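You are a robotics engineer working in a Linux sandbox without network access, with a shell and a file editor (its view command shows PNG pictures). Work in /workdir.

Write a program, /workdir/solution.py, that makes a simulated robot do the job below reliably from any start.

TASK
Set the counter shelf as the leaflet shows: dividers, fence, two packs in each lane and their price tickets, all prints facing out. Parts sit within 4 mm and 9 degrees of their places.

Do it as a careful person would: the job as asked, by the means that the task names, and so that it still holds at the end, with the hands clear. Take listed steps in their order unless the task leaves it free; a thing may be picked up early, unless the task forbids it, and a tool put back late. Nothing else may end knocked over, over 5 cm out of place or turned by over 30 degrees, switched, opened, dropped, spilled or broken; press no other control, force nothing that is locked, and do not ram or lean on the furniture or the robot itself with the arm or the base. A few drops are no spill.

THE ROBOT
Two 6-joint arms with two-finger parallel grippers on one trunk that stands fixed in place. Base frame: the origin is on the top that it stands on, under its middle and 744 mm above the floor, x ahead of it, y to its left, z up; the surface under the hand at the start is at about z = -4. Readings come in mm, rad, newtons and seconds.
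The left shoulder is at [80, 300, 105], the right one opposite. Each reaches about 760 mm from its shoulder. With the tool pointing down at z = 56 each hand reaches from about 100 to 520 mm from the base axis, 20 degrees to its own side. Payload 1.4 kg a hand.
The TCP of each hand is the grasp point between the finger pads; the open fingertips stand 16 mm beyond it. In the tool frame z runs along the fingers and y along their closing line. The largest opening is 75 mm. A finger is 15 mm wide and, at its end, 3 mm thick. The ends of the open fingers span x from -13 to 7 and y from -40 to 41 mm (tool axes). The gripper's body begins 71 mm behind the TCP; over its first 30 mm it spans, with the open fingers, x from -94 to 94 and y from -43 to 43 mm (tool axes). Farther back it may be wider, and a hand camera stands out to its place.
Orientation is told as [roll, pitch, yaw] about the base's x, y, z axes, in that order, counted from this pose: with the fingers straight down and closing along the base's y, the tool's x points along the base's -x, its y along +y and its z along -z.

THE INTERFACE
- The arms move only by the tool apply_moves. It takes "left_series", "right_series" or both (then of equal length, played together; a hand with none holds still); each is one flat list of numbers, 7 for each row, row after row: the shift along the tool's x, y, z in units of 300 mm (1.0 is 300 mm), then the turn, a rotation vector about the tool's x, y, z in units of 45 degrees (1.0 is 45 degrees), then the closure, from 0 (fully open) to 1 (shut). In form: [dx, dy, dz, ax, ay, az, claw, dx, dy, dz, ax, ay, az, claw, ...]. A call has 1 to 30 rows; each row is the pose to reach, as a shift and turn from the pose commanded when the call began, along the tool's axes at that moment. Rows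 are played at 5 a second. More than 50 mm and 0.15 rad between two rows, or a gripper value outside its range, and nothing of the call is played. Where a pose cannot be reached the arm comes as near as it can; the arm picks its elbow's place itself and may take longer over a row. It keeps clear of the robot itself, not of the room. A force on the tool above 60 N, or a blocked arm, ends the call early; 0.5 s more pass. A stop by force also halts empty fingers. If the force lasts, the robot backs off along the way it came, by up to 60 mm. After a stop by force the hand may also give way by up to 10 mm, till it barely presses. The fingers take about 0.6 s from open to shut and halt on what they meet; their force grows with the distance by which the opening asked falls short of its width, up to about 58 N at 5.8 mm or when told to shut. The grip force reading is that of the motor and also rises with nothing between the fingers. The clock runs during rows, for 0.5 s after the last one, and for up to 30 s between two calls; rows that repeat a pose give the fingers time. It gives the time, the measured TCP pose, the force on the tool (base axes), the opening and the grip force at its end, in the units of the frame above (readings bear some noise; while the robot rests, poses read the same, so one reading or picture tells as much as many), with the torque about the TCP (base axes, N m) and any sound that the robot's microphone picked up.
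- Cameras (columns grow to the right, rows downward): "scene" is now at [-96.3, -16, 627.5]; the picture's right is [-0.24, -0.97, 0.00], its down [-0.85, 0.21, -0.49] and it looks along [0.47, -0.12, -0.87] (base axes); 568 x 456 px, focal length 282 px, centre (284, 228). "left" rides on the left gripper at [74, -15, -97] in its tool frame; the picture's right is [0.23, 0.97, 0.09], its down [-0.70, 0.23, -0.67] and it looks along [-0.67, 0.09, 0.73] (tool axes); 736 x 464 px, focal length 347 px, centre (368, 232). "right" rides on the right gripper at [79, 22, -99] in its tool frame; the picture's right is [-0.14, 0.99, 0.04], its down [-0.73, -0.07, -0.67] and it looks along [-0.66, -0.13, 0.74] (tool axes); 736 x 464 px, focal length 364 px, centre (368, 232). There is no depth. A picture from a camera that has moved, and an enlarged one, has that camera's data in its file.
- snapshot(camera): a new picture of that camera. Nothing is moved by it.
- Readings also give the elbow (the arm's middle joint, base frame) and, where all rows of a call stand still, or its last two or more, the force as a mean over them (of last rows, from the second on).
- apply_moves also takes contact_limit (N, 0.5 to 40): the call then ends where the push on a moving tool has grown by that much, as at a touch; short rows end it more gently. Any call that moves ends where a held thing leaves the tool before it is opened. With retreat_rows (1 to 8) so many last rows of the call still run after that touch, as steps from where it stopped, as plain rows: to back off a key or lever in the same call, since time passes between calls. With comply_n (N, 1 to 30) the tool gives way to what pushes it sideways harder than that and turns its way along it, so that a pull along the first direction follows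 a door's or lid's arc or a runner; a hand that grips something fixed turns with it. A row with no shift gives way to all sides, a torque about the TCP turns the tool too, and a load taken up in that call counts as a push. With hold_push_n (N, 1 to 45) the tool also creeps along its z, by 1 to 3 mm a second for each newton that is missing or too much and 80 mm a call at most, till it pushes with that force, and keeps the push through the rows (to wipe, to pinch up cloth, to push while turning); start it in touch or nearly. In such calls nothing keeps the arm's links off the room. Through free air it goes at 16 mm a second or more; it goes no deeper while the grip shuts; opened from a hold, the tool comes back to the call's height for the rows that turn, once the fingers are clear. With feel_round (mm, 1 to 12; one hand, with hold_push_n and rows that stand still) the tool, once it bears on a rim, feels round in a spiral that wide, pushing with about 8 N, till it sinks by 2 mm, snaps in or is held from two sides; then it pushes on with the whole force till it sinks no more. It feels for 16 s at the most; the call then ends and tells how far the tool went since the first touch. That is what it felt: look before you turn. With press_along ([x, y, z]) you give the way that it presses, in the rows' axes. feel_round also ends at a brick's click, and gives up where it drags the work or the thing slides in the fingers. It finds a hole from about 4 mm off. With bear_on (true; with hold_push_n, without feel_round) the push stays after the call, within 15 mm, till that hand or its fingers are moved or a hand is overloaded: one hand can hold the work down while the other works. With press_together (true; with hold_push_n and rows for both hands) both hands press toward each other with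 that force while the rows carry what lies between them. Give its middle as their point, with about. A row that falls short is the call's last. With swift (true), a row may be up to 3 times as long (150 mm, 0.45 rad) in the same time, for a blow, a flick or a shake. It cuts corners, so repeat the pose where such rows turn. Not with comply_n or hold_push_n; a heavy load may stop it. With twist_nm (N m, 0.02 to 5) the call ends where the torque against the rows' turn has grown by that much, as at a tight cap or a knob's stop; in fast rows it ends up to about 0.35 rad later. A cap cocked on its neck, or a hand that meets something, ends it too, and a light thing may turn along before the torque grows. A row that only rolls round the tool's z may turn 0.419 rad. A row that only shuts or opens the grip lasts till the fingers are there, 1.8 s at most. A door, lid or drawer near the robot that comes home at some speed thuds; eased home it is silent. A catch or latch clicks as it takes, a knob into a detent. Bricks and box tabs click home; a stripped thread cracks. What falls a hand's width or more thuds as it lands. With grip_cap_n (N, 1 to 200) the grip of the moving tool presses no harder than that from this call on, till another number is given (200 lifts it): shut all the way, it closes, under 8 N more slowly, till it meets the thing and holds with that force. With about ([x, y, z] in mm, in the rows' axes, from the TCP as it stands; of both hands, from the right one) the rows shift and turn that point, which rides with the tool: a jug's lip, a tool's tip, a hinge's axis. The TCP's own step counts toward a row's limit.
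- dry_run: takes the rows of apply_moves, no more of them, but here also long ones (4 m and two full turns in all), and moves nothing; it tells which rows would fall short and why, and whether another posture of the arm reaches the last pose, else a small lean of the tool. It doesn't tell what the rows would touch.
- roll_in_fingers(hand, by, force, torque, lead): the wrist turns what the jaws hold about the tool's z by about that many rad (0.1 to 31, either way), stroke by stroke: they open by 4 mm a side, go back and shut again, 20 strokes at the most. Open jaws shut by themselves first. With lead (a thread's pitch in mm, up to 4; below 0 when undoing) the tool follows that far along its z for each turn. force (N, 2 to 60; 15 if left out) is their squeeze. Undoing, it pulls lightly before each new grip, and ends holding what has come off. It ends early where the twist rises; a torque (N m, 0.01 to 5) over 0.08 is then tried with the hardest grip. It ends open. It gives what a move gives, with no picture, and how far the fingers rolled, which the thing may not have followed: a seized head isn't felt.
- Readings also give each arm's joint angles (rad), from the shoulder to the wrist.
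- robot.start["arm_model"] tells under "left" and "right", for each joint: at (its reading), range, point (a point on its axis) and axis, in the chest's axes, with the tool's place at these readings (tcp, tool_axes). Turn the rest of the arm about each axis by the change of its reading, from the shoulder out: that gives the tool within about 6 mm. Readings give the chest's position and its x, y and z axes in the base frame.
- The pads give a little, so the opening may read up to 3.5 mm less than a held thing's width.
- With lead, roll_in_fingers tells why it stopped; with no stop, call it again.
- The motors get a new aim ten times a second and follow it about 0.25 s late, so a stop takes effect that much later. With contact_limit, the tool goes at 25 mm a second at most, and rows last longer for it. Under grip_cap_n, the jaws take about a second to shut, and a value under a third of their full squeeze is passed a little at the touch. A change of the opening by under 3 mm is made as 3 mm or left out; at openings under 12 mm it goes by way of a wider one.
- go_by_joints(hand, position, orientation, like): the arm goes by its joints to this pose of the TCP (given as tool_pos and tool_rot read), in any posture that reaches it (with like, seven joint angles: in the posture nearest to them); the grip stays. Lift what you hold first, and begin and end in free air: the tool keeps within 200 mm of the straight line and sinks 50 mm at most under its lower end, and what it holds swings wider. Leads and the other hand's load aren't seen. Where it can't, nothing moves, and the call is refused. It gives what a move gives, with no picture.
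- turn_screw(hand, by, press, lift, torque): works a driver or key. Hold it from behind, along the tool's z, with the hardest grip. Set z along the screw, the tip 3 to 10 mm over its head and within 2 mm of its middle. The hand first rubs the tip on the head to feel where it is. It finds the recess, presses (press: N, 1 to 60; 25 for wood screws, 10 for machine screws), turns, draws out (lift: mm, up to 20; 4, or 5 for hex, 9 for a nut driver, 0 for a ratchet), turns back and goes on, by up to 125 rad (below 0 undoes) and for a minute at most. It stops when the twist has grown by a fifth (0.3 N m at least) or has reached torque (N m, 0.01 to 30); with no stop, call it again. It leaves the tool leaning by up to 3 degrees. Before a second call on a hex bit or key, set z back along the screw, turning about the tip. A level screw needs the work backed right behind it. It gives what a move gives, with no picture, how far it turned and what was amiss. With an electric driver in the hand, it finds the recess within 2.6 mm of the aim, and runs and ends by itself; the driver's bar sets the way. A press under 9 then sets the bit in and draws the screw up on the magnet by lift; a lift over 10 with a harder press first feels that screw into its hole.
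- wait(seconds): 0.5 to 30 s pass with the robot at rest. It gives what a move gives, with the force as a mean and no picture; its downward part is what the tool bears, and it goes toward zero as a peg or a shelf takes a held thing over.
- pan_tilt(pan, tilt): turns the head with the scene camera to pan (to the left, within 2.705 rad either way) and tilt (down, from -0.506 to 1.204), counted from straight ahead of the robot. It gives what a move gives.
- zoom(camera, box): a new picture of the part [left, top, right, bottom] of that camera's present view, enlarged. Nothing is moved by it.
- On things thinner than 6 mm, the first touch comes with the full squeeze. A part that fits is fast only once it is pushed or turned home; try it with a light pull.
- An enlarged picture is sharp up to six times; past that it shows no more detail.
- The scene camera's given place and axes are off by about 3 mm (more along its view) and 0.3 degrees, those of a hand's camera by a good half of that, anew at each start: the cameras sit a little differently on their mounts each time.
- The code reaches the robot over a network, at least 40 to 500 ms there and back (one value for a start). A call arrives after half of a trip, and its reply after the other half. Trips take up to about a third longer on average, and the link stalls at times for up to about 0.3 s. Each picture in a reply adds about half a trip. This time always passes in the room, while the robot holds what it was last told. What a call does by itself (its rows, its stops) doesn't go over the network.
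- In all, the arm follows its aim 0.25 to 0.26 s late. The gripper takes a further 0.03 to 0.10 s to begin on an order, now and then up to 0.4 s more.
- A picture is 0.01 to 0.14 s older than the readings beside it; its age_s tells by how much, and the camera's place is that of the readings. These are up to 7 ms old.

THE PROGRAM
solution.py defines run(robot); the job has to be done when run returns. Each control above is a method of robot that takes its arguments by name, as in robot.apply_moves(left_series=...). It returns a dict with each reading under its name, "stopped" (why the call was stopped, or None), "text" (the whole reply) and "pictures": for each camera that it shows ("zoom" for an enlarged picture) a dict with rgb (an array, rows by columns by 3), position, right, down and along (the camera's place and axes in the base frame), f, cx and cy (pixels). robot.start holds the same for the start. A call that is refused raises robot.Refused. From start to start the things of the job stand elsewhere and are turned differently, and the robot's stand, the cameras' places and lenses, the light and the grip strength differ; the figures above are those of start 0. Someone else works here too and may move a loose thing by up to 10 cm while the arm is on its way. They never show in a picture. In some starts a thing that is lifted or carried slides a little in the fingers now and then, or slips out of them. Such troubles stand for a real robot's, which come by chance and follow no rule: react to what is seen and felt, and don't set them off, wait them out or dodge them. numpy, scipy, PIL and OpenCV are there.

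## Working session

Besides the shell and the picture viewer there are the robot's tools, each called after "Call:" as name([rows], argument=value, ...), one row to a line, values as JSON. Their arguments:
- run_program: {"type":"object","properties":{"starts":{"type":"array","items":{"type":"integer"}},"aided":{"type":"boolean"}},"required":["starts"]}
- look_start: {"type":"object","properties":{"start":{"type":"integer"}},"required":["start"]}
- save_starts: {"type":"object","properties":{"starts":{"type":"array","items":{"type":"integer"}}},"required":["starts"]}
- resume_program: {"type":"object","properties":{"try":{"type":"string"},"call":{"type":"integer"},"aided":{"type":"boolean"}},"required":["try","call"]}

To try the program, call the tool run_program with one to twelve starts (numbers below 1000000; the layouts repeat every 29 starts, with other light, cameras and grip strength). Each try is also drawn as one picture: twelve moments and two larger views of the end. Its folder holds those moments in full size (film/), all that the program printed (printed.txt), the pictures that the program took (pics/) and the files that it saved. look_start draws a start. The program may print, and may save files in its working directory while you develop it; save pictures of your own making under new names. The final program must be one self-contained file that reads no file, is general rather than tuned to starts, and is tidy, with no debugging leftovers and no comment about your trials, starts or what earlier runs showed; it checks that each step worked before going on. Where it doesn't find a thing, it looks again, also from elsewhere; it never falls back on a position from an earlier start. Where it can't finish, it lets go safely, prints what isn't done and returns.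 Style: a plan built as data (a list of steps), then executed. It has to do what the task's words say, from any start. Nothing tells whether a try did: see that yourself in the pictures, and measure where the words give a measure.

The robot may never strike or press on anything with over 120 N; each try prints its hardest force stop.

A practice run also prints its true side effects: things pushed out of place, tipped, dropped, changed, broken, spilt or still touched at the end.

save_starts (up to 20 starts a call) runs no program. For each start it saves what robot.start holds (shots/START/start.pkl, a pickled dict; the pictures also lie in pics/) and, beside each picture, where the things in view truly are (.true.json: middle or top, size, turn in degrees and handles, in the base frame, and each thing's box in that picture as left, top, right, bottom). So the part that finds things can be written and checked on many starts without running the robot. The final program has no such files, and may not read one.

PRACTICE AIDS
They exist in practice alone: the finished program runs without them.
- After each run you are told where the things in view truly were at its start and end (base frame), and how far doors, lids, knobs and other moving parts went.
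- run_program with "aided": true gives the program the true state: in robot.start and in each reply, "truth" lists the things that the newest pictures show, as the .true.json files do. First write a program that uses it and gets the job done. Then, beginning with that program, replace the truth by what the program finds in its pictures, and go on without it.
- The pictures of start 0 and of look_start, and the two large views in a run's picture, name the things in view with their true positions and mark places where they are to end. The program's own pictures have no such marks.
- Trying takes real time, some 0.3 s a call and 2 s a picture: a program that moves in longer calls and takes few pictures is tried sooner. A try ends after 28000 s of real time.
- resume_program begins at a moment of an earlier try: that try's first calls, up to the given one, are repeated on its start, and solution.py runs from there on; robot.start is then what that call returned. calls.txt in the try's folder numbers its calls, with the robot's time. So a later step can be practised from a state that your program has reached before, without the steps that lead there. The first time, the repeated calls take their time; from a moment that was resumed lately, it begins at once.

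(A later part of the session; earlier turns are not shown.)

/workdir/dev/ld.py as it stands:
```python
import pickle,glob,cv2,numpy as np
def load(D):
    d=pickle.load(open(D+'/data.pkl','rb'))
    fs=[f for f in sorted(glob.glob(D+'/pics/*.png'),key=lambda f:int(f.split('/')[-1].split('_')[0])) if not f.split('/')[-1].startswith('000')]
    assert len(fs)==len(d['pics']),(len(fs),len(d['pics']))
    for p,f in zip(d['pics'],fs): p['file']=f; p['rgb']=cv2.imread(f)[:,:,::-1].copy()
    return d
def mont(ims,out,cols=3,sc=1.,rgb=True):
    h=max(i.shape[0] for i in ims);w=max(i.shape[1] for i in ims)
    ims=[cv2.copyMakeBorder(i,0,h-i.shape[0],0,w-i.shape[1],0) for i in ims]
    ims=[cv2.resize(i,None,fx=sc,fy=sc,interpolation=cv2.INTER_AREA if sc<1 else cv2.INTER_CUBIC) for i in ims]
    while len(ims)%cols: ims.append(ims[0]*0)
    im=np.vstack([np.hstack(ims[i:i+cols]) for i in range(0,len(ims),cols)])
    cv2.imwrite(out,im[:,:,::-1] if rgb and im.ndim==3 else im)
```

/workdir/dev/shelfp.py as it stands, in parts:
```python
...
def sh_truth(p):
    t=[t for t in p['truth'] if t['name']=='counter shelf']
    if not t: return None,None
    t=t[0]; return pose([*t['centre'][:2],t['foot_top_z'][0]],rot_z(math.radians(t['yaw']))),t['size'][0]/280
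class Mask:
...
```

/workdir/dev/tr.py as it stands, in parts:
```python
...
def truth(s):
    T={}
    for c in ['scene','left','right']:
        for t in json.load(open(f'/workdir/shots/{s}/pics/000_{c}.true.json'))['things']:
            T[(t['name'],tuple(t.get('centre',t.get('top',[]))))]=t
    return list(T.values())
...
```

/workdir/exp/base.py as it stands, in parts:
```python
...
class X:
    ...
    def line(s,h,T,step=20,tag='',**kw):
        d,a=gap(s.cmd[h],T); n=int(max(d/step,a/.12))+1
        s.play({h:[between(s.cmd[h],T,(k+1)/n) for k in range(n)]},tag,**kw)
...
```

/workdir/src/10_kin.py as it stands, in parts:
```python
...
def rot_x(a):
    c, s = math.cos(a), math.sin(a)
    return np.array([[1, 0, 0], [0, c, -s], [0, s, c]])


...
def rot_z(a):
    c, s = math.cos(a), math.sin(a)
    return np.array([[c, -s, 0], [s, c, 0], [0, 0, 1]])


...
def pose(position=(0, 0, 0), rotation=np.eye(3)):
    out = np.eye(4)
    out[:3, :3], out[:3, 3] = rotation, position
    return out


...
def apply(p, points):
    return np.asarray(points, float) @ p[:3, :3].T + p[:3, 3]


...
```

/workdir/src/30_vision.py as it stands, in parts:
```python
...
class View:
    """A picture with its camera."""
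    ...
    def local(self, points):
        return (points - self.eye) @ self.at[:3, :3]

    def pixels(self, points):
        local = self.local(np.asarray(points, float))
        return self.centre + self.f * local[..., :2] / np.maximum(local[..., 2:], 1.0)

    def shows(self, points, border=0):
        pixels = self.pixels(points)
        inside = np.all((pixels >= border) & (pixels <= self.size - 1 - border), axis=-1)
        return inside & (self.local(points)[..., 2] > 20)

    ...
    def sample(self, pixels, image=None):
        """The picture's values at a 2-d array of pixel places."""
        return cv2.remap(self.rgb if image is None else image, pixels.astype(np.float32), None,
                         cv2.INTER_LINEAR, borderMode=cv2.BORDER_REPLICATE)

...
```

Call:
run_program(starts=[19,20,21,22,23,24,25,26,27,28], aided=true)

```text
start 19: the program ran to its end; ended at 18 s after 40 calls; force stops 0; side effects: none; picture: runs/016_start19/film.png
truly, at the start (base frame, mm): counter shelf middle [342.0, -230.0, 65.0], turned -78.0 degrees; shelf divider middle [223.0, 85.0, 27.0], turned -78.0 degrees; shelf divider middle [229.0, 29.0, 27.0], turned -84.0 degrees; shelf divider middle [238.0, -1.0, 27.0], turned -88.0 degrees; front fence middle [228.0, -228.0, 21.0], turned -84.0 degrees; tape pack middle [172.0, -470.0, 38.0], turned -24.0 degrees; tape pack middle [165.0, 125.0, 38.0], turned -89.0 degrees; red price ticket middle [268.0, -442.0, 21.0], turned -75.0 degrees; crayon box middle [398.0, -431.0, 47.0], turned 155.0 degrees; crayon box middle [240.0, -600.0, 47.0], turned -97.0 degrees; yellow price ticket middle [312.0, -519.0, 21.0], turned -85.0 degrees; chalk box middle [424.0, 63.0, 42.0], turned -145.0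 degrees; chalk box middle [365.0, 20.0, 42.0], turned -61.0 degrees; blue price ticket middle [304.0, -438.0, 21.0], turned -84.0 degrees; glue stick pack middle [439.0, -160.0, 44.0], turned -47.0 degrees; glue stick pack middle [142.0, -553.0, 44.0], turned 47.0 degrees
truly, at the end (base frame, mm): chalk box middle [424.0, 63.0, 42.0], turned -145.0 degrees
0.02
0.04

start 20: the program ran to its end; ended at 16 s after 40 calls; force stops 0; side effects: none; picture: runs/016_start20/film.png
truly, at the start (base frame, mm): counter shelf middle [347.0, 1.0, 61.0], turned -71.0 degrees; shelf divider middle [245.0, 255.0, 26.0], turned -93.0 degrees; shelf divider middle [243.0, 215.0, 26.0], turned -83.0 degrees; shelf divider middle [236.0, 174.0, 26.0], turned -88.0 degrees; front fence middle [228.0, -53.0, 20.0], turned -85.0 degrees; tape pack middle [478.0, 271.0, 36.0], turned -53.0 degrees; tape pack middle [85.0, 128.0, 36.0], turned 14.0 degrees; red price ticket middle [308.0, -347.0, 20.0], turned -85.0 degrees; crayon box middle [458.0, -340.0, 44.0], turned 58.0 degrees; crayon box middle [333.0, 274.0, 44.0], turned 137.0 degrees; yellow price ticket middle [301.0, -268.0, 20.0], turned 95.0 degrees; chalk box middle [140.0, -19.0, 40.0], turned 13.0 degrees; chalk box middle [374.0, -266.0, 40.0], turned 174.0 degrees; blue price ticket middle [279.0, -347.0, 20.0], turned 97.0 degrees; glue stick pack middle [320.0, -446.0, 42.0], turned -59.0 degrees; glue stick pack middle [492.0, -15.0, 42.0], turned -68.0 degrees
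truly, at the end (base frame, mm): tape pack middle [478.0, 271.0, 36.0], turned -53.0 degrees; crayon box middle [333.0, 274.0, 44.0], turned 137.0 degrees
0.02
0.01

start 21: the program ran to its end; ended at 16 s after 40 calls; force stops 0; side effects: none; picture: runs/016_start21/film.png
truly, at the start (base frame, mm): counter shelf middle [314.0, -95.0, 53.0], turned -89.0 degrees; shelf divider middle [238.0, 148.0, 19.0], turned -87.0 degrees; shelf divider middle [228.0, 119.0, 19.0], turned -83.0 degrees; shelf divider middle [228.0, 79.0, 19.0], turned -75.0 degrees; front fence middle [221.0, -148.0, 13.0], turned -87.0 degrees; tape pack middle [455.0, -24.0, 28.0], turned -83.0 degrees; tape pack middle [136.0, 230.0, 28.0], turned 78.0 degrees; crayon box middle [550.0, -494.0, 36.0], turned -62.0 degrees; crayon box middle [487.0, -161.0, 36.0], turned 58.0 degrees; chalk box middle [274.0, 221.0, 32.0], turned -58.0 degrees; chalk box middle [490.0, -258.0, 32.0], turned -23.0 degrees; blue price ticket middle [241.0, -368.0, 13.0], turned -87.0 degrees; glue stick pack middle [264.0, -549.0, 34.0], turned 146.0 degrees; glue stick pack middle [342.0, 159.0, 34.0], turned 123.0 degrees; orange price ticket middle [269.0, -367.0, 13.0], turned -105.0 degrees; tester sign middle [441.0, 346.0, 50.0], turned -84.0 degrees
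truly, at the end (base frame, mm): 
0.02
0.04

start 22: the program ran to its end; ended at 29 s after 40 calls; force stops 0; side effects: none; picture: runs/016_start22/film.png
truly, at the start (base frame, mm): counter shelf middle [293.0, 113.0, 56.0], turned -95.0 degrees; shelf divider middle [265.0, 386.0, 22.0], turned -99.0 degrees; shelf divider middle [257.0, 351.0, 22.0], turned -96.0 degrees; shelf divider middle [244.0, 312.0, 22.0], turned -90.0 degrees; front fence middle [192.0, 78.0, 17.0], turned -94.0 degrees; tape pack middle [496.0, 366.0, 32.0], turned 70.0 degrees; tape pack middle [233.0, 490.0, 32.0], turned 162.0 degrees; red price ticket middle [229.0, -136.0, 17.0], turned 86.0 degrees; crayon box middle [407.0, 275.0, 39.0], turned -147.0 degrees; crayon box middle [508.0, -256.0, 39.0], turned 96.0 degrees; yellow price ticket middle [197.0, -208.0, 17.0], turned 92.0 degrees; chalk box middle [386.0, -275.0, 36.0], turned -25.0 degrees; chalk box middle [70.0, -144.0, 36.0], turned 159.0 degrees; blue price ticket middle [175.0, -141.0, 17.0], turned 86.0 degrees; glue stick pack middle [408.0, 155.0, 38.0], turned -23.0 degrees; glue stick pack middle [414.0, 60.0, 38.0], turned 112.0 degrees
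truly, at the end (base frame, mm): counter shelf middle [293.0, 113.0, 56.0], turned -95.0 degrees; shelf divider middle [265.0, 386.0, 22.0], turned -99.0 degrees; tape pack middle [496.0, 366.0, 32.0], turned 70.0 degrees; crayon box middle [407.0, 275.0, 39.0], turned -147.0 degrees; glue stick pack middle [408.0, 155.0, 38.0], turned -23.0 degrees; glue stick pack middle [414.0, 60.0, 38.0], turned 112.0 degrees
0.02
0.04

start 23: the program ran to its end; ended at 18 s after 40 calls; force stops 0; side effects: none; picture: runs/016_start23/film.png
truly, at the start (base frame, mm): counter shelf middle [314.0, -103.0, 56.0], turned -83.0 degrees; shelf divider middle [273.0, 237.0, 21.0], turned -108.0 degrees; shelf divider middle [236.0, 203.0, 21.0], turned -95.0 degrees; shelf divider middle [255.0, 163.0, 21.0], turned -88.0 degrees; front fence middle [198.0, -56.0, 15.0], turned -96.0 degrees; tape pack middle [233.0, -474.0, 31.0], turned 171.0 degrees; tape pack middle [552.0, 246.0, 31.0], turned -144.0 degrees; red price ticket middle [219.0, -368.0, 15.0], turned -96.0 degrees; crayon box middle [119.0, -24.0, 39.0], turned -112.0 degrees; crayon box middle [0.0, -161.0, 39.0], turned -141.0 degrees; yellow price ticket middle [211.0, -291.0, 15.0], turned -98.0 degrees; chalk box middle [442.0, -171.0, 35.0], turned -153.0 degrees; chalk box middle [357.0, -364.0, 35.0], turned 85.0 degrees; blue price ticket middle [179.0, -283.0, 15.0], turned -96.0 degrees; glue stick pack middle [365.0, 170.0, 37.0], turned -42.0 degrees; glue stick pack middle [441.0, 149.0, 37.0], turned 53.0 degrees
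truly, at the end (base frame, mm): tape pack middle [552.0, 246.0, 31.0], turned -144.0 degrees; glue stick pack middle [365.0, 170.0, 37.0], turned -42.0 degrees; glue stick pack middle [441.0, 149.0, 37.0], turned 53.0 degrees
0.03
0.05

start 24: the program ran to its end; ended at 18 s after 40 calls; force stops 0; side effects: none; picture: runs/016_start24/film.png
truly, at the start (base frame, mm): counter shelf middle [326.0, -68.0, 64.0], turned -96.0 degrees; shelf divider middle [298.0, 243.0, 27.0], turned -98.0 degrees; shelf divider middle [288.0, 214.0, 27.0], turned -87.0 degrees; shelf divider middle [285.0, 177.0, 27.0], turned -103.0 degrees; front fence middle [222.0, -47.0, 21.0], turned -98.0 degrees; tape pack middle [143.0, -435.0, 38.0], turned -50.0 degrees; tape pack middle [459.0, 225.0, 38.0], turned -107.0 degrees; red price ticket middle [222.0, -353.0, 21.0], turned -104.0 degrees; crayon box middle [494.0, -454.0, 46.0], turned 101.0 degrees; crayon box middle [541.0, 240.0, 46.0], turned -95.0 degrees; yellow price ticket middle [246.0, -270.0, 21.0], turned -98.0 degrees; chalk box middle [463.0, 51.0, 42.0], turned 117.0 degrees; chalk box middle [399.0, -286.0, 42.0], turned -79.0 degrees; blue price ticket middle [194.0, -350.0, 21.0], turned -102.0 degrees; glue stick pack middle [471.0, -159.0, 44.0], turned -70.0 degrees; glue stick pack middle [382.0, 268.0, 44.0], turned -109.0 degrees
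truly, at the end (base frame, mm): tape pack middle [459.0, 225.0, 38.0], turned -107.0 degrees; crayon box middle [541.0, 240.0, 46.0], turned -95.0 degrees; glue stick pack middle [382.0, 268.0, 44.0], turned -109.0 degrees
0.02
0.05

start 25: the program ran to its end; ended at 24 s after 40 calls; force stops 0; side effects: none; picture: runs/016_start25/film.png
truly, at the start (base frame, mm): counter shelf middle [390.0, -92.0, 60.0], turned -68.0 degrees; shelf divider middle [210.0, 177.0, 24.0], turned -76.0 degrees; shelf divider middle [221.0, 137.0, 24.0], turned -76.0 degrees; shelf divider middle [252.0, 92.0, 24.0], turned -71.0 degrees; front fence middle [250.0, -119.0, 18.0], turned -76.0 degrees; tape pack middle [489.0, -265.0, 35.0], turned 121.0 degrees; tape pack middle [256.0, -395.0, 35.0], turned 149.0 degrees; red price ticket middle [341.0, -403.0, 18.0], turned -62.0 degrees; crayon box middle [124.0, -54.0, 43.0], turned 164.0 degrees; crayon box middle [404.0, 197.0, 43.0], turned -17.0 degrees; yellow price ticket middle [358.0, -317.0, 18.0], turned 104.0 degrees; chalk box middle [270.0, 333.0, 39.0], turned 52.0 degrees; chalk box middle [641.0, -405.0, 39.0], turned -42.0 degrees; blue price ticket middle [372.0, -411.0, 18.0], turned -78.0 degrees; glue stick pack middle [67.0, 130.0, 41.0], turned -178.0 degrees; glue stick pack middle [529.0, -491.0, 41.0], turned 144.0 degrees
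truly, at the end (base frame, mm): crayon box middle [404.0, 197.0, 43.0], turned -17.0 degrees
0.03
0.03

start 26: the program ran to its end; ended at 26 s after 40 calls; force stops 0; side effects: none; picture: runs/016_start26/film.png
truly, at the start (base frame, mm): counter shelf middle [363.0, -88.0, 60.0], turned -94.0 degrees; shelf divider middle [249.0, 281.0, 23.0], turned -95.0 degrees; shelf divider middle [259.0, 243.0, 23.0], turned -106.0 degrees; shelf divider middle [253.0, 187.0, 23.0], turned -95.0 degrees; front fence middle [201.0, -22.0, 17.0], turned -95.0 degrees; tape pack middle [300.0, 353.0, 34.0], turned -119.0 degrees; tape pack middle [153.0, 89.0, 34.0], turned 13.0 degrees; red price ticket middle [187.0, -251.0, 17.0], turned 86.0 degrees; crayon box middle [488.0, -324.0, 42.0], turned 176.0 degrees; crayon box middle [412.0, 314.0, 42.0], turned -142.0 degrees; yellow price ticket middle [221.0, -331.0, 17.0], turned 84.0 degrees; chalk box middle [401.0, 165.0, 38.0], turned -94.0 degrees; chalk box middle [312.0, -312.0, 38.0], turned -45.0 degrees; blue price ticket middle [238.0, -244.0, 17.0], turned -95.0 degrees; glue stick pack middle [149.0, -42.0, 40.0], turned -130.0 degrees; glue stick pack middle [431.0, -409.0, 40.0], turned 79.0 degrees
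truly, at the end (base frame, mm): tape pack middle [300.0, 353.0, 34.0], turned -119.0 degrees; crayon box middle [412.0, 314.0, 42.0], turned -142.0 degrees; chalk box middle [401.0, 165.0, 38.0], turned -94.0 degrees
0.03
0.02

start 27: the program ran to its end; ended at 29 s after 40 calls; force stops 0; side effects: none; picture: runs/016_start27/film.png
truly, at the start (base frame, mm): counter shelf middle [323.0, 97.0, 63.0], turned -100.0 degrees; shelf divider middle [271.0, 396.0, 26.0], turned -96.0 degrees; shelf divider middle [271.0, 374.0, 26.0], turned -94.0 degrees; shelf divider middle [252.0, 348.0, 26.0], turned -89.0 degrees; front fence middle [208.0, 138.0, 20.0], turned -94.0 degrees; tape pack middle [424.0, 487.0, 37.0], turned -142.0 degrees; tape pack middle [114.0, 129.0, 37.0], turned -142.0 degrees; red price ticket middle [260.0, -186.0, 20.0], turned -90.0 degrees; crayon box middle [156.0, -66.0, 45.0], turned 178.0 degrees; crayon box middle [156.0, -150.0, 45.0], turned 0.0 degrees; yellow price ticket middle [222.0, -167.0, 20.0], turned -86.0 degrees; chalk box middle [391.0, 339.0, 41.0], turned 14.0 degrees; chalk box middle [478.0, 292.0, 41.0], turned -163.0 degrees; blue price ticket middle [266.0, -108.0, 20.0], turned -90.0 degrees; glue stick pack middle [398.0, -159.0, 43.0], turned -8.0 degrees; glue stick pack middle [418.0, -230.0, 43.0], turned 31.0 degrees
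truly, at the end (base frame, mm): counter shelf middle [323.0, 97.0, 63.0], turned -100.0 degrees; tape pack middle [424.0, 487.0, 37.0], turned -142.0 degrees; chalk box middle [391.0, 339.0, 41.0], turned 14.0 degrees; chalk box middle [478.0, 292.0, 41.0], turned -163.0 degrees
0.02
0.03

start 28: the program ran to its end; ended at 21 s after 40 calls; force stops 0; side effects: none; picture: runs/016_start28/film.png
truly, at the start (base frame, mm): counter shelf middle [396.0, -120.0, 56.0], turned -177.0 degrees; shelf divider middle [241.0, 239.0, 22.0], turned -76.0 degrees; shelf divider middle [227.0, 207.0, 22.0], turned -82.0 degrees; shelf divider middle [214.0, 178.0, 22.0], turned -88.0 degrees; front fence middle [228.0, -51.0, 16.0], turned -82.0 degrees; tape pack middle [387.0, 107.0, 31.0], turned 65.0 degrees; tape pack middle [383.0, 292.0, 31.0], turned 108.0 degrees; red price ticket middle [293.0, -338.0, 16.0], turned 112.0 degrees; crayon box middle [294.0, 16.0, 39.0], turned 65.0 degrees; crayon box middle [617.0, -303.0, 39.0], turned 107.0 degrees; yellow price ticket middle [332.0, -337.0, 16.0], turned -83.0 degrees; chalk box middle [154.0, -70.0, 35.0], turned -26.0 degrees; chalk box middle [362.0, 197.0, 35.0], turned -26.0 degrees; blue price ticket middle [322.0, -267.0, 16.0], turned -82.0 degrees; glue stick pack middle [495.0, -256.0, 37.0], turned 36.0 degrees; glue stick pack middle [167.0, -238.0, 37.0], turned -71.0 degrees
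truly, at the end (base frame, mm): tape pack middle [387.0, 107.0, 31.0], turned 65.0 degrees; tape pack middle [383.0, 292.0, 31.0], turned 108.0 degrees; chalk box middle [362.0, 197.0, 35.0], turned -26.0 degrees
0.02
0.03
```

```bash
cd /workdir && cat > dev/sv.py <<'E'
from lib import *
RUNS={}
for D in sorted(glob.glob('runs/01[3456]_start*')):
    s=int(D.split('start')[1])
    if D!='runs/013_start7' and os.path.exists(D+'/data.pkl'): RUNS[s%29]=D
def mosaic(s,n='A'):
    f=f'dev/cache/m{s}{n}.pkl'
    if os.path.exists(f): return pickle.load(open(f,'rb'))
    d=load(RUNS[s]); w=[p for p in d['pics'] if p['tag']=='whole'+n or (n=='A' and p['tag']=='whole')]
    if not w: return None
    ts=[p for p in d['pics'] if p['tag']=='tile'+n or (n=='A' and p['tag']=='tile')]
    m=dict(ts[0]); m['rgb']=np.vstack([np.hstack([t['rgb'] for t in ts[j*4:j*4+4]]) for j in range(4)]); m['whole']=w[0]
    pickle.dump(m,open(f,'wb')); return m
if __name__=='__main__':
    os.makedirs('dev/cache',exist_ok=True)
    from tr import truth
    A={}
    for s,D in sorted(RUNS.items()):
        T={(t['name'],tuple(t['centre'])):t for t in truth(s)}
        for p in pickle.load(open(D+'/data.pkl','rb'))['pics']:
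            for t in p['truth'] or []: T[t['name'],tuple(t.get('centre',t.get('top')))]=t
        A[s]=list(T.values()); mosaic(s); mosaic(s,'B')
        n=lambda k:sum(k in t['name'] for t in A[s])
        print(s,n('divider'),n('ticket'),n('pack')+n('box'),n('top'),n('tester'),[(*map(int,t['centre'][:2]),int(t['yaw']),*map(int,t['size'])) for t in A[s] if t['name']=='leaflet'],{t['name'] for t in A[s] if not any(k in t['name'] for k in('divider','ticket','pack','box','top','tester','leaflet','shelf','fence'))})
    pickle.dump(A,open('dev/truth.pkl','wb'))
else: TRUTH=pickle.load(open('dev/truth.pkl','rb'))
E
python dev/sv.py
```

```text
0 3 4 8 0 1 [] set()
1 3 3 8 0 0 [] set()
2 3 3 8 0 0 [] set()
3 3 3 8 0 0 [] set()
4 3 4 8 0 0 [] set()
5 3 4 8 0 0 [] set()
6 3 3 8 0 0 [] set()
7 3 4 8 0 0 [] set()
8 3 3 8 0 0 [] set()
9 3 3 8 0 0 [] set()
10 3 4 8 0 0 [] set()
11 3 4 8 0 0 [] set()
12 3 3 8 0 1 [] set()
13 3 4 8 0 0 [] set()
14 3 4 8 0 0 [] set()
15 3 3 8 0 0 [] set()
16 3 3 8 0 0 [] set()
17 3 4 8 0 0 [] set()
18 3 4 8 0 0 [] set()
19 3 3 8 0 0 [] set()
20 3 3 8 0 0 [] set()
21 3 4 8 0 1 [] set()
22 3 4 8 0 0 [] set()
23 3 4 8 0 0 [] set()
24 3 3 8 0 0 [] set()
25 3 3 8 0 0 [] set()
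26 3 3 8 0 0 [] set()
27 3 3 8 0 0 [] set()
28 3 3 8 0 0 [] set()
```

```bash
cd /workdir && cat > dev/o1.py <<'E'
from sv import *
ims=[]
for s in (7,14,10,25,8,21):
    m=mosaic(s); v=View(m['whole']); T=TRUTH[s]; z=T[0]['foot_top_z'][0]
    print(s,m['f'],m['cx'],m['cy'],m['rgb'].shape,m['whole']['f'])
    g=np.stack(np.meshgrid(np.arange(1000,-300,-4),np.arange(900,-1200,-4),indexing='ij'),-1).astype(float); P=np.concatenate([g,np.full_like(g[...,:1],z)],-1)
    im=(v.sample(v.pixels(P))*v.shows(P)[...,None]).astype(np.uint8).copy()
    for x in range(0,1000,200): cv2.line(im,(0,(1000-x)//4),(600,(1000-x)//4),(0,0,255)) if x%400==0 else 0
    for y in range(-800,900,400): cv2.line(im,((900-y)//4,0),((900-y)//4,400),(0,0,255))
    cv2.putText(im,str(s),(5,20),0,.7,(255,0,255),2); ims.append(im)
mont(ims,'v/a.png',3,1)
E
python dev/o1.py
```

```text
7 867.5 1136.0 912.0 (1824, 2272, 3) 216.9
14 854.0 1136.0 912.0 (1824, 2272, 3) 213.5
10 861.5 1136.0 912.0 (1824, 2272, 3) 215.4
25 890.7 1136.0 912.0 (1824, 2272, 3) 222.7
8 1124.7 1136.0 912.0 (1824, 2272, 3) 281.2
21 900.4 1136.0 912.0 (1824, 2272, 3) 225.1
```

View /workdir/v/a.png

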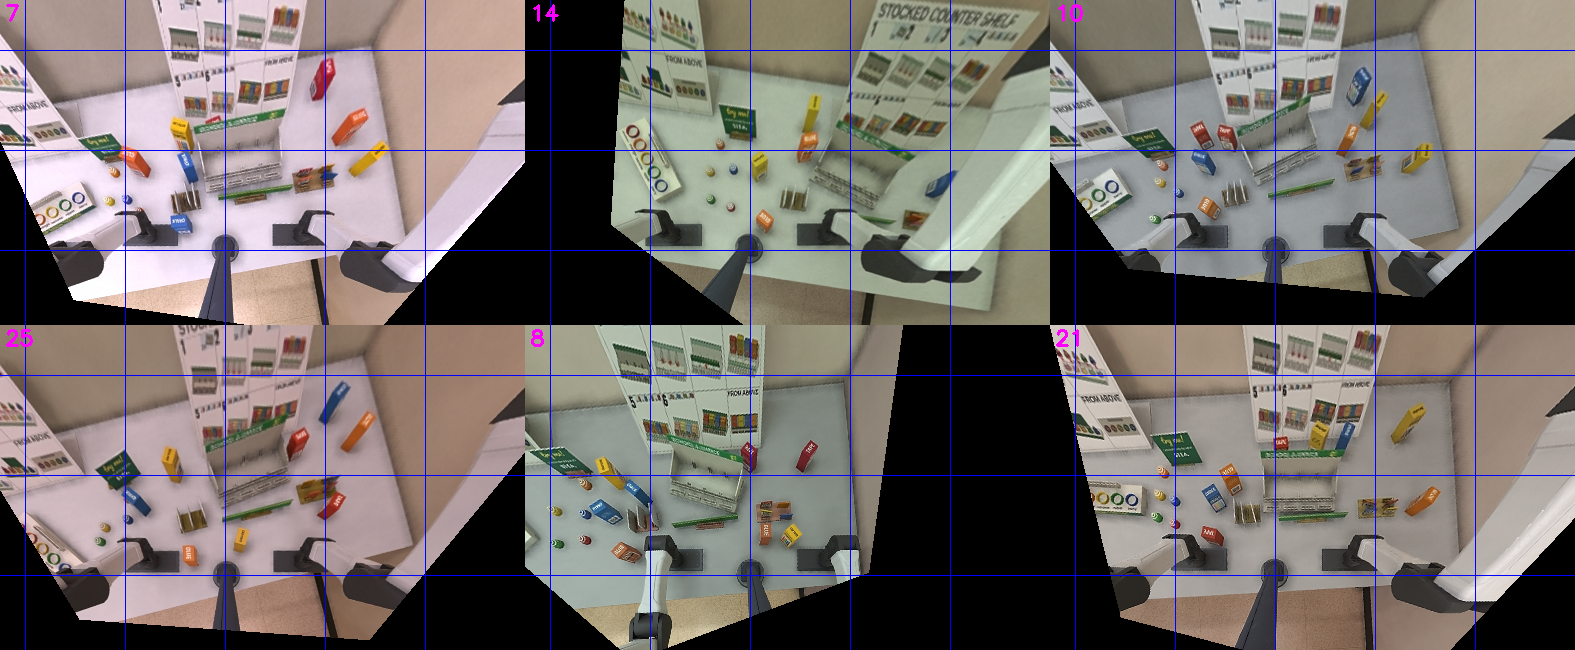

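```bash
cd /workdir && cat > dev/o2.py <<'E'
from sv import *
def tp(t): return pose(t['centre'],rot_z(math.radians(t['yaw'])))
def sil(v,t,shrink=2):
    s=np.array(t['size'])/2-shrink; c=apply(tp(t),box((-s[0],s[0]),(-s[1],s[1]),(-s[2],s[2])).corners)
    m=np.zeros(v.rgb.shape[:2],np.uint8); cv2.fillConvexPoly(m,cv2.convexHull(v.pixels(c).round().astype(np.int32)),1); return m>0
if __name__=='__main__':
  for s in range(29):
    m=mosaic(s); v=View(m['whole']); T=TRUTH[s]; z=T[0]['foot_top_z'][0]
    g=np.stack(np.meshgrid(np.arange(50,450,10),np.arange(-380,380,10),[z],indexing='ij'),-1)[:,:,0].astype(float)
    tab=np.median(v.sample(v.pixels(g))[v.shows(g)],axis=0)
    hsv=cv2.cvtColor((v.rgb/tab).astype(np.float32),cv2.COLOR_RGB2HSV); hsv[...,0]=(hsv[...,0]+60)%360-60
    o=f'{s:2d} {tab.astype(int)} '
    for k in('tape','glue','cray','chalk'):
        M=sum(sil(v,t) for t in T if k in t['name'])>0; M&=hsv[...,1]>.45
        o+=f"| {np.percentile(hsv[...,0][M],[15,50,85]).round().astype(int)} s{np.percentile(hsv[...,1][M],70):.2f} "
    print(o)
E
python dev/o2.py
```

```text
 0 [210 190 185] | [-2  1  5] s0.67 | [21 23 25] s0.81 | [42 44 46] s0.81 | [213 214 215] s0.64 
 1 [139 140 150] | [10 11 13] s0.85 | [26 29 30] s0.80 | [46 50 52] s0.71 | [219 221 223] s0.59 
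 2 [137 137 136] | [-8 -6 -4] s0.77 | [15 18 20] s0.77 | [39 42 44] s0.86 | [211 212 213] s0.69 
 3 [176 167 153] | [-9 -7 -5] s0.66 | [16 18 19] s0.71 | [41 44 47] s0.89 | [215 216 217] s0.68 
 4 [145 143 129] | [1 4 6] s0.68 | [24 25 26] s0.72 | [48 50 52] s0.71 | [215 216 217] s0.61 
 5 [156 143 129] | [ 9 10 12] s0.87 | [27 28 30] s0.91 | [38 40 43] s0.86 | [124 212 213] s0.65 
 6 [145 145 126] | [ 9 11 12] s0.74 | [27 29 77] s0.71 | [41 44 46] s0.65 | [216 217 218] s0.58 
 7 [195 179 190] | [-7 -6 -4] s0.77 | [15 17 19] s0.77 | [43 47 48] s0.89 | [217 218 219] s0.66 
 8 [130 138 129] | [-6 -5 -3] s0.69 | [16 18 20] s0.61 | [41 43 44] s0.81 | [210 212 213] s0.67 
 9 [133 132 115] | [6 8 9] s0.81 | [24 26 28] s0.77 | [37 40 41] s0.70 | [209 210 211] s0.63 
10 [138 142 143] | [ 8  9 10] s0.67 | [25 27 28] s0.71 | [44 45 46] s0.77 | [214 215 217] s0.59 
11 [148 148 134] | [ 14  27 129] s0.87 | [30 31 32] s0.88 | [43 44 46] s0.85 | [213 214 215] s0.68 
12 [177 192 175] | [1 2 7] s0.73 | [22 23 25] s0.81 | [47 48 49] s0.89 | [215 217 219] s0.67 
13 [171 174 159] | [1 3 5] s0.76 | [22 24 26] s0.82 | [48 50 51] s0.76 | [220 221 222] s0.63 Traceback (most recent call last):
  File "/workdir/dev/o2.py", line 15, in <module>
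    o+=f"| {np.percentile(hsv[...,0][M],[15,50,85]).round().astype(int)} s{np.percentile(hsv[...,1][M],70):.2f} "
            ~~~~~~~~~~~~~^^^^^^^^^^^^^^^^^^^^^^^^^^
    return _quantile_unchecked(
        a, q, axis, out, overwrite_input, method, keepdims, weights)
    return _ureduce(a,
                    func=_quantile_ureduce_func,
    ...<5 lines>...
                    overwrite_input=overwrite_input,
                    method=method)
    r = func(a, **kwargs)
    result = _quantile(arr,
                       quantiles=q,
    ...<2 lines>...
                       out=out,
                       weights=wgt)
    slices_having_nans = np.isnan(arr[-1, ...])
                                  ~~~^^^^^^^^^
IndexError: index -1 is out of bounds for axis 0 with size 0
```

```bash
cd /workdir && cat > dev/o3.py <<'E'
from sv import *
def crop(v,p,r):
    u=v.pixels(np.array(p,float)); k=v.f/v.local(np.array(p,float))[2]; R=int(r*k)
    return cv2.resize(cv2.getRectSubPix(v.rgb,(2*R,2*R),tuple(map(float,u))),(200,200),interpolation=cv2.INTER_CUBIC).clip(0,255).astype(np.uint8)
if __name__=='__main__':
  ims=[]
  for s in range(0,29,2):
    m=mosaic(s); v=View(m); T=TRUTH[s]
    for k in('ticket','divider'):
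        ims.append(crop(v,np.mean([t['centre'] for t in T if k in t['name']],axis=0),85))
  mont(ims,'v/a.png',8,1)
E
python dev/o3.py
```

```text
(no output)
```

View /workdir/v/a.png

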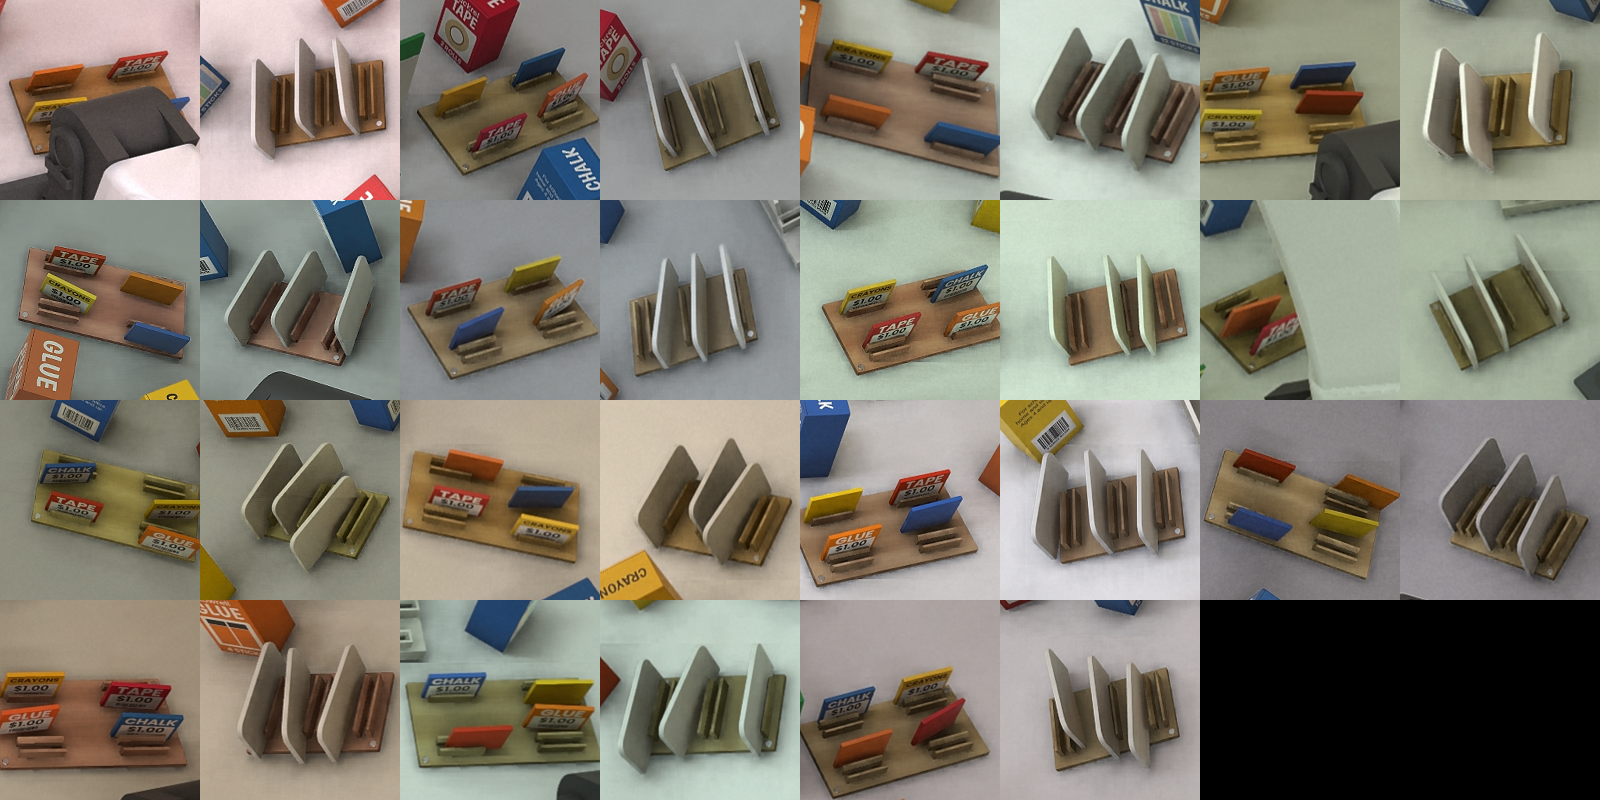

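```bash
cd /workdir && cat > dev/o4.py <<'E'
from sv import *
ims=[]
for s,c in ((13,(600,-200,125)),(0,(548,-127,125))):
    m=mosaic(s); v=View(m); u=v.pixels(np.array(c,float)).astype(int); x0,y0=u[0]-380,max(0,u[1]-290); print(x0,y0)
    ims.append(m['rgb'][y0:y0+580,x0:x0+760])
mont(ims,'v/a.png',2,1)
E
python dev/o4.py
```

```text
528 393
681 136
```

View /workdir/v/a.png

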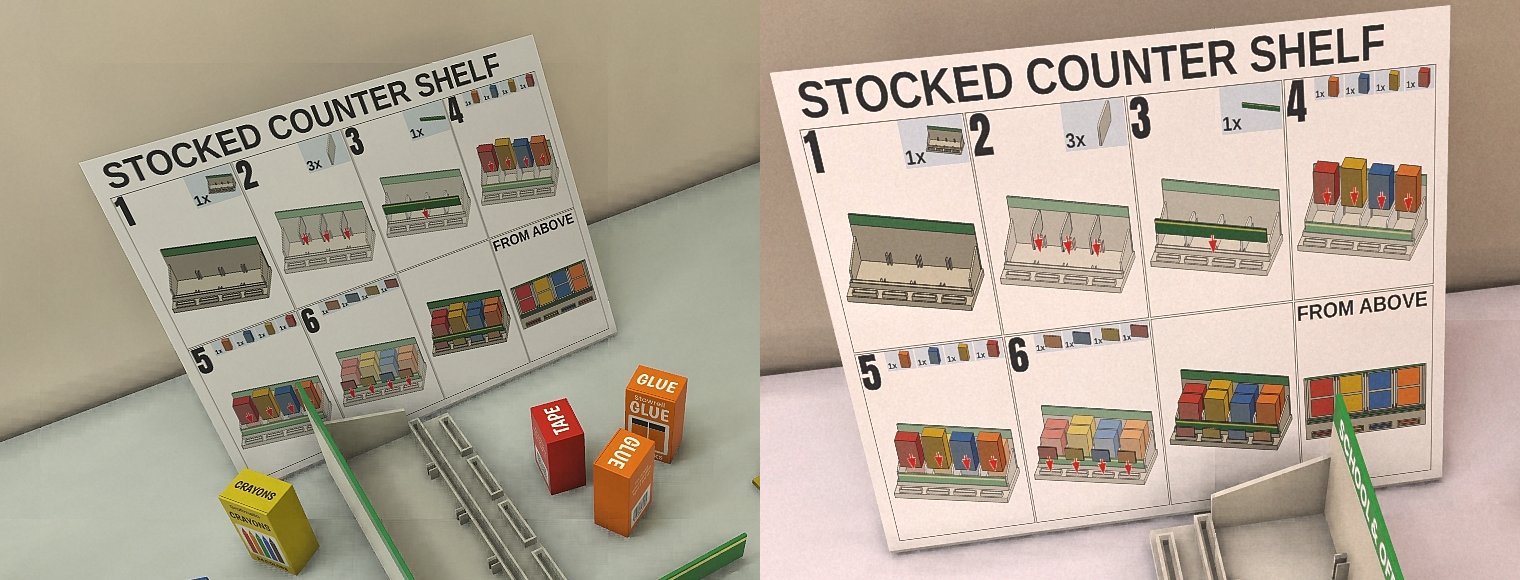

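```bash
cd /workdir && cat > dev/o5.py <<'E'
from sv import *
from scipy.optimize import least_squares
ims=[]
for s,o,c in ((13,(528,393),[(79,162),(531,34),(616,333)]),(0,(681-760,136),[(770,72),(1450,5),(1442,478),(889,551)])):
    m=mosaic(s); v=View(m); c=np.array(c)+o; z=TRUTH[s][0]['foot_top_z'][0]
    def P(p): return pose([p[0],p[1],z+1],rot_z(p[2])@rot_x(-p[3]))
    def r(p): return (v.pixels(apply(P(p),np.array([(-210,0,p[5]),(210,0,p[5]),(210,0,0),(-210,0,0)])*p[4]))[:len(c)]-c).ravel()
    f=least_squares(r,[550,-150,-1.57,.4,1,297]); print(f.x,f.fun)
    X,Z=np.meshgrid(np.arange(-210,210,.5),np.arange(300,0,-.5)); ims.append(v.sample(v.pixels(apply(P(f.x),np.stack([X,0*X,Z*f.x[5]/297],-1)*f.x[4]))).astype(np.uint8))
    X,Z=np.meshgrid(np.arange(100,205,.125),np.arange(100,25,-.125)); z=v.sample(v.pixels(apply(P(f.x),np.stack([X,0*X,Z*f.x[5]/297],-1)*f.x[4]))).astype(np.uint8)
mont([ims[1],z],'v/a.png',2,1)
E
python dev/o5.py
```

```text
[ 553.72 -228.3    -1.52    0.52    1.01  303.61] [0. 0. 0. 0. 0. 0.]
[ 465.05 -124.24   -1.64    0.52    0.98  300.42] [ 0.1  -0.41  0.12  0.4  -0.16 -0.48 -0.1   0.5 ]
```

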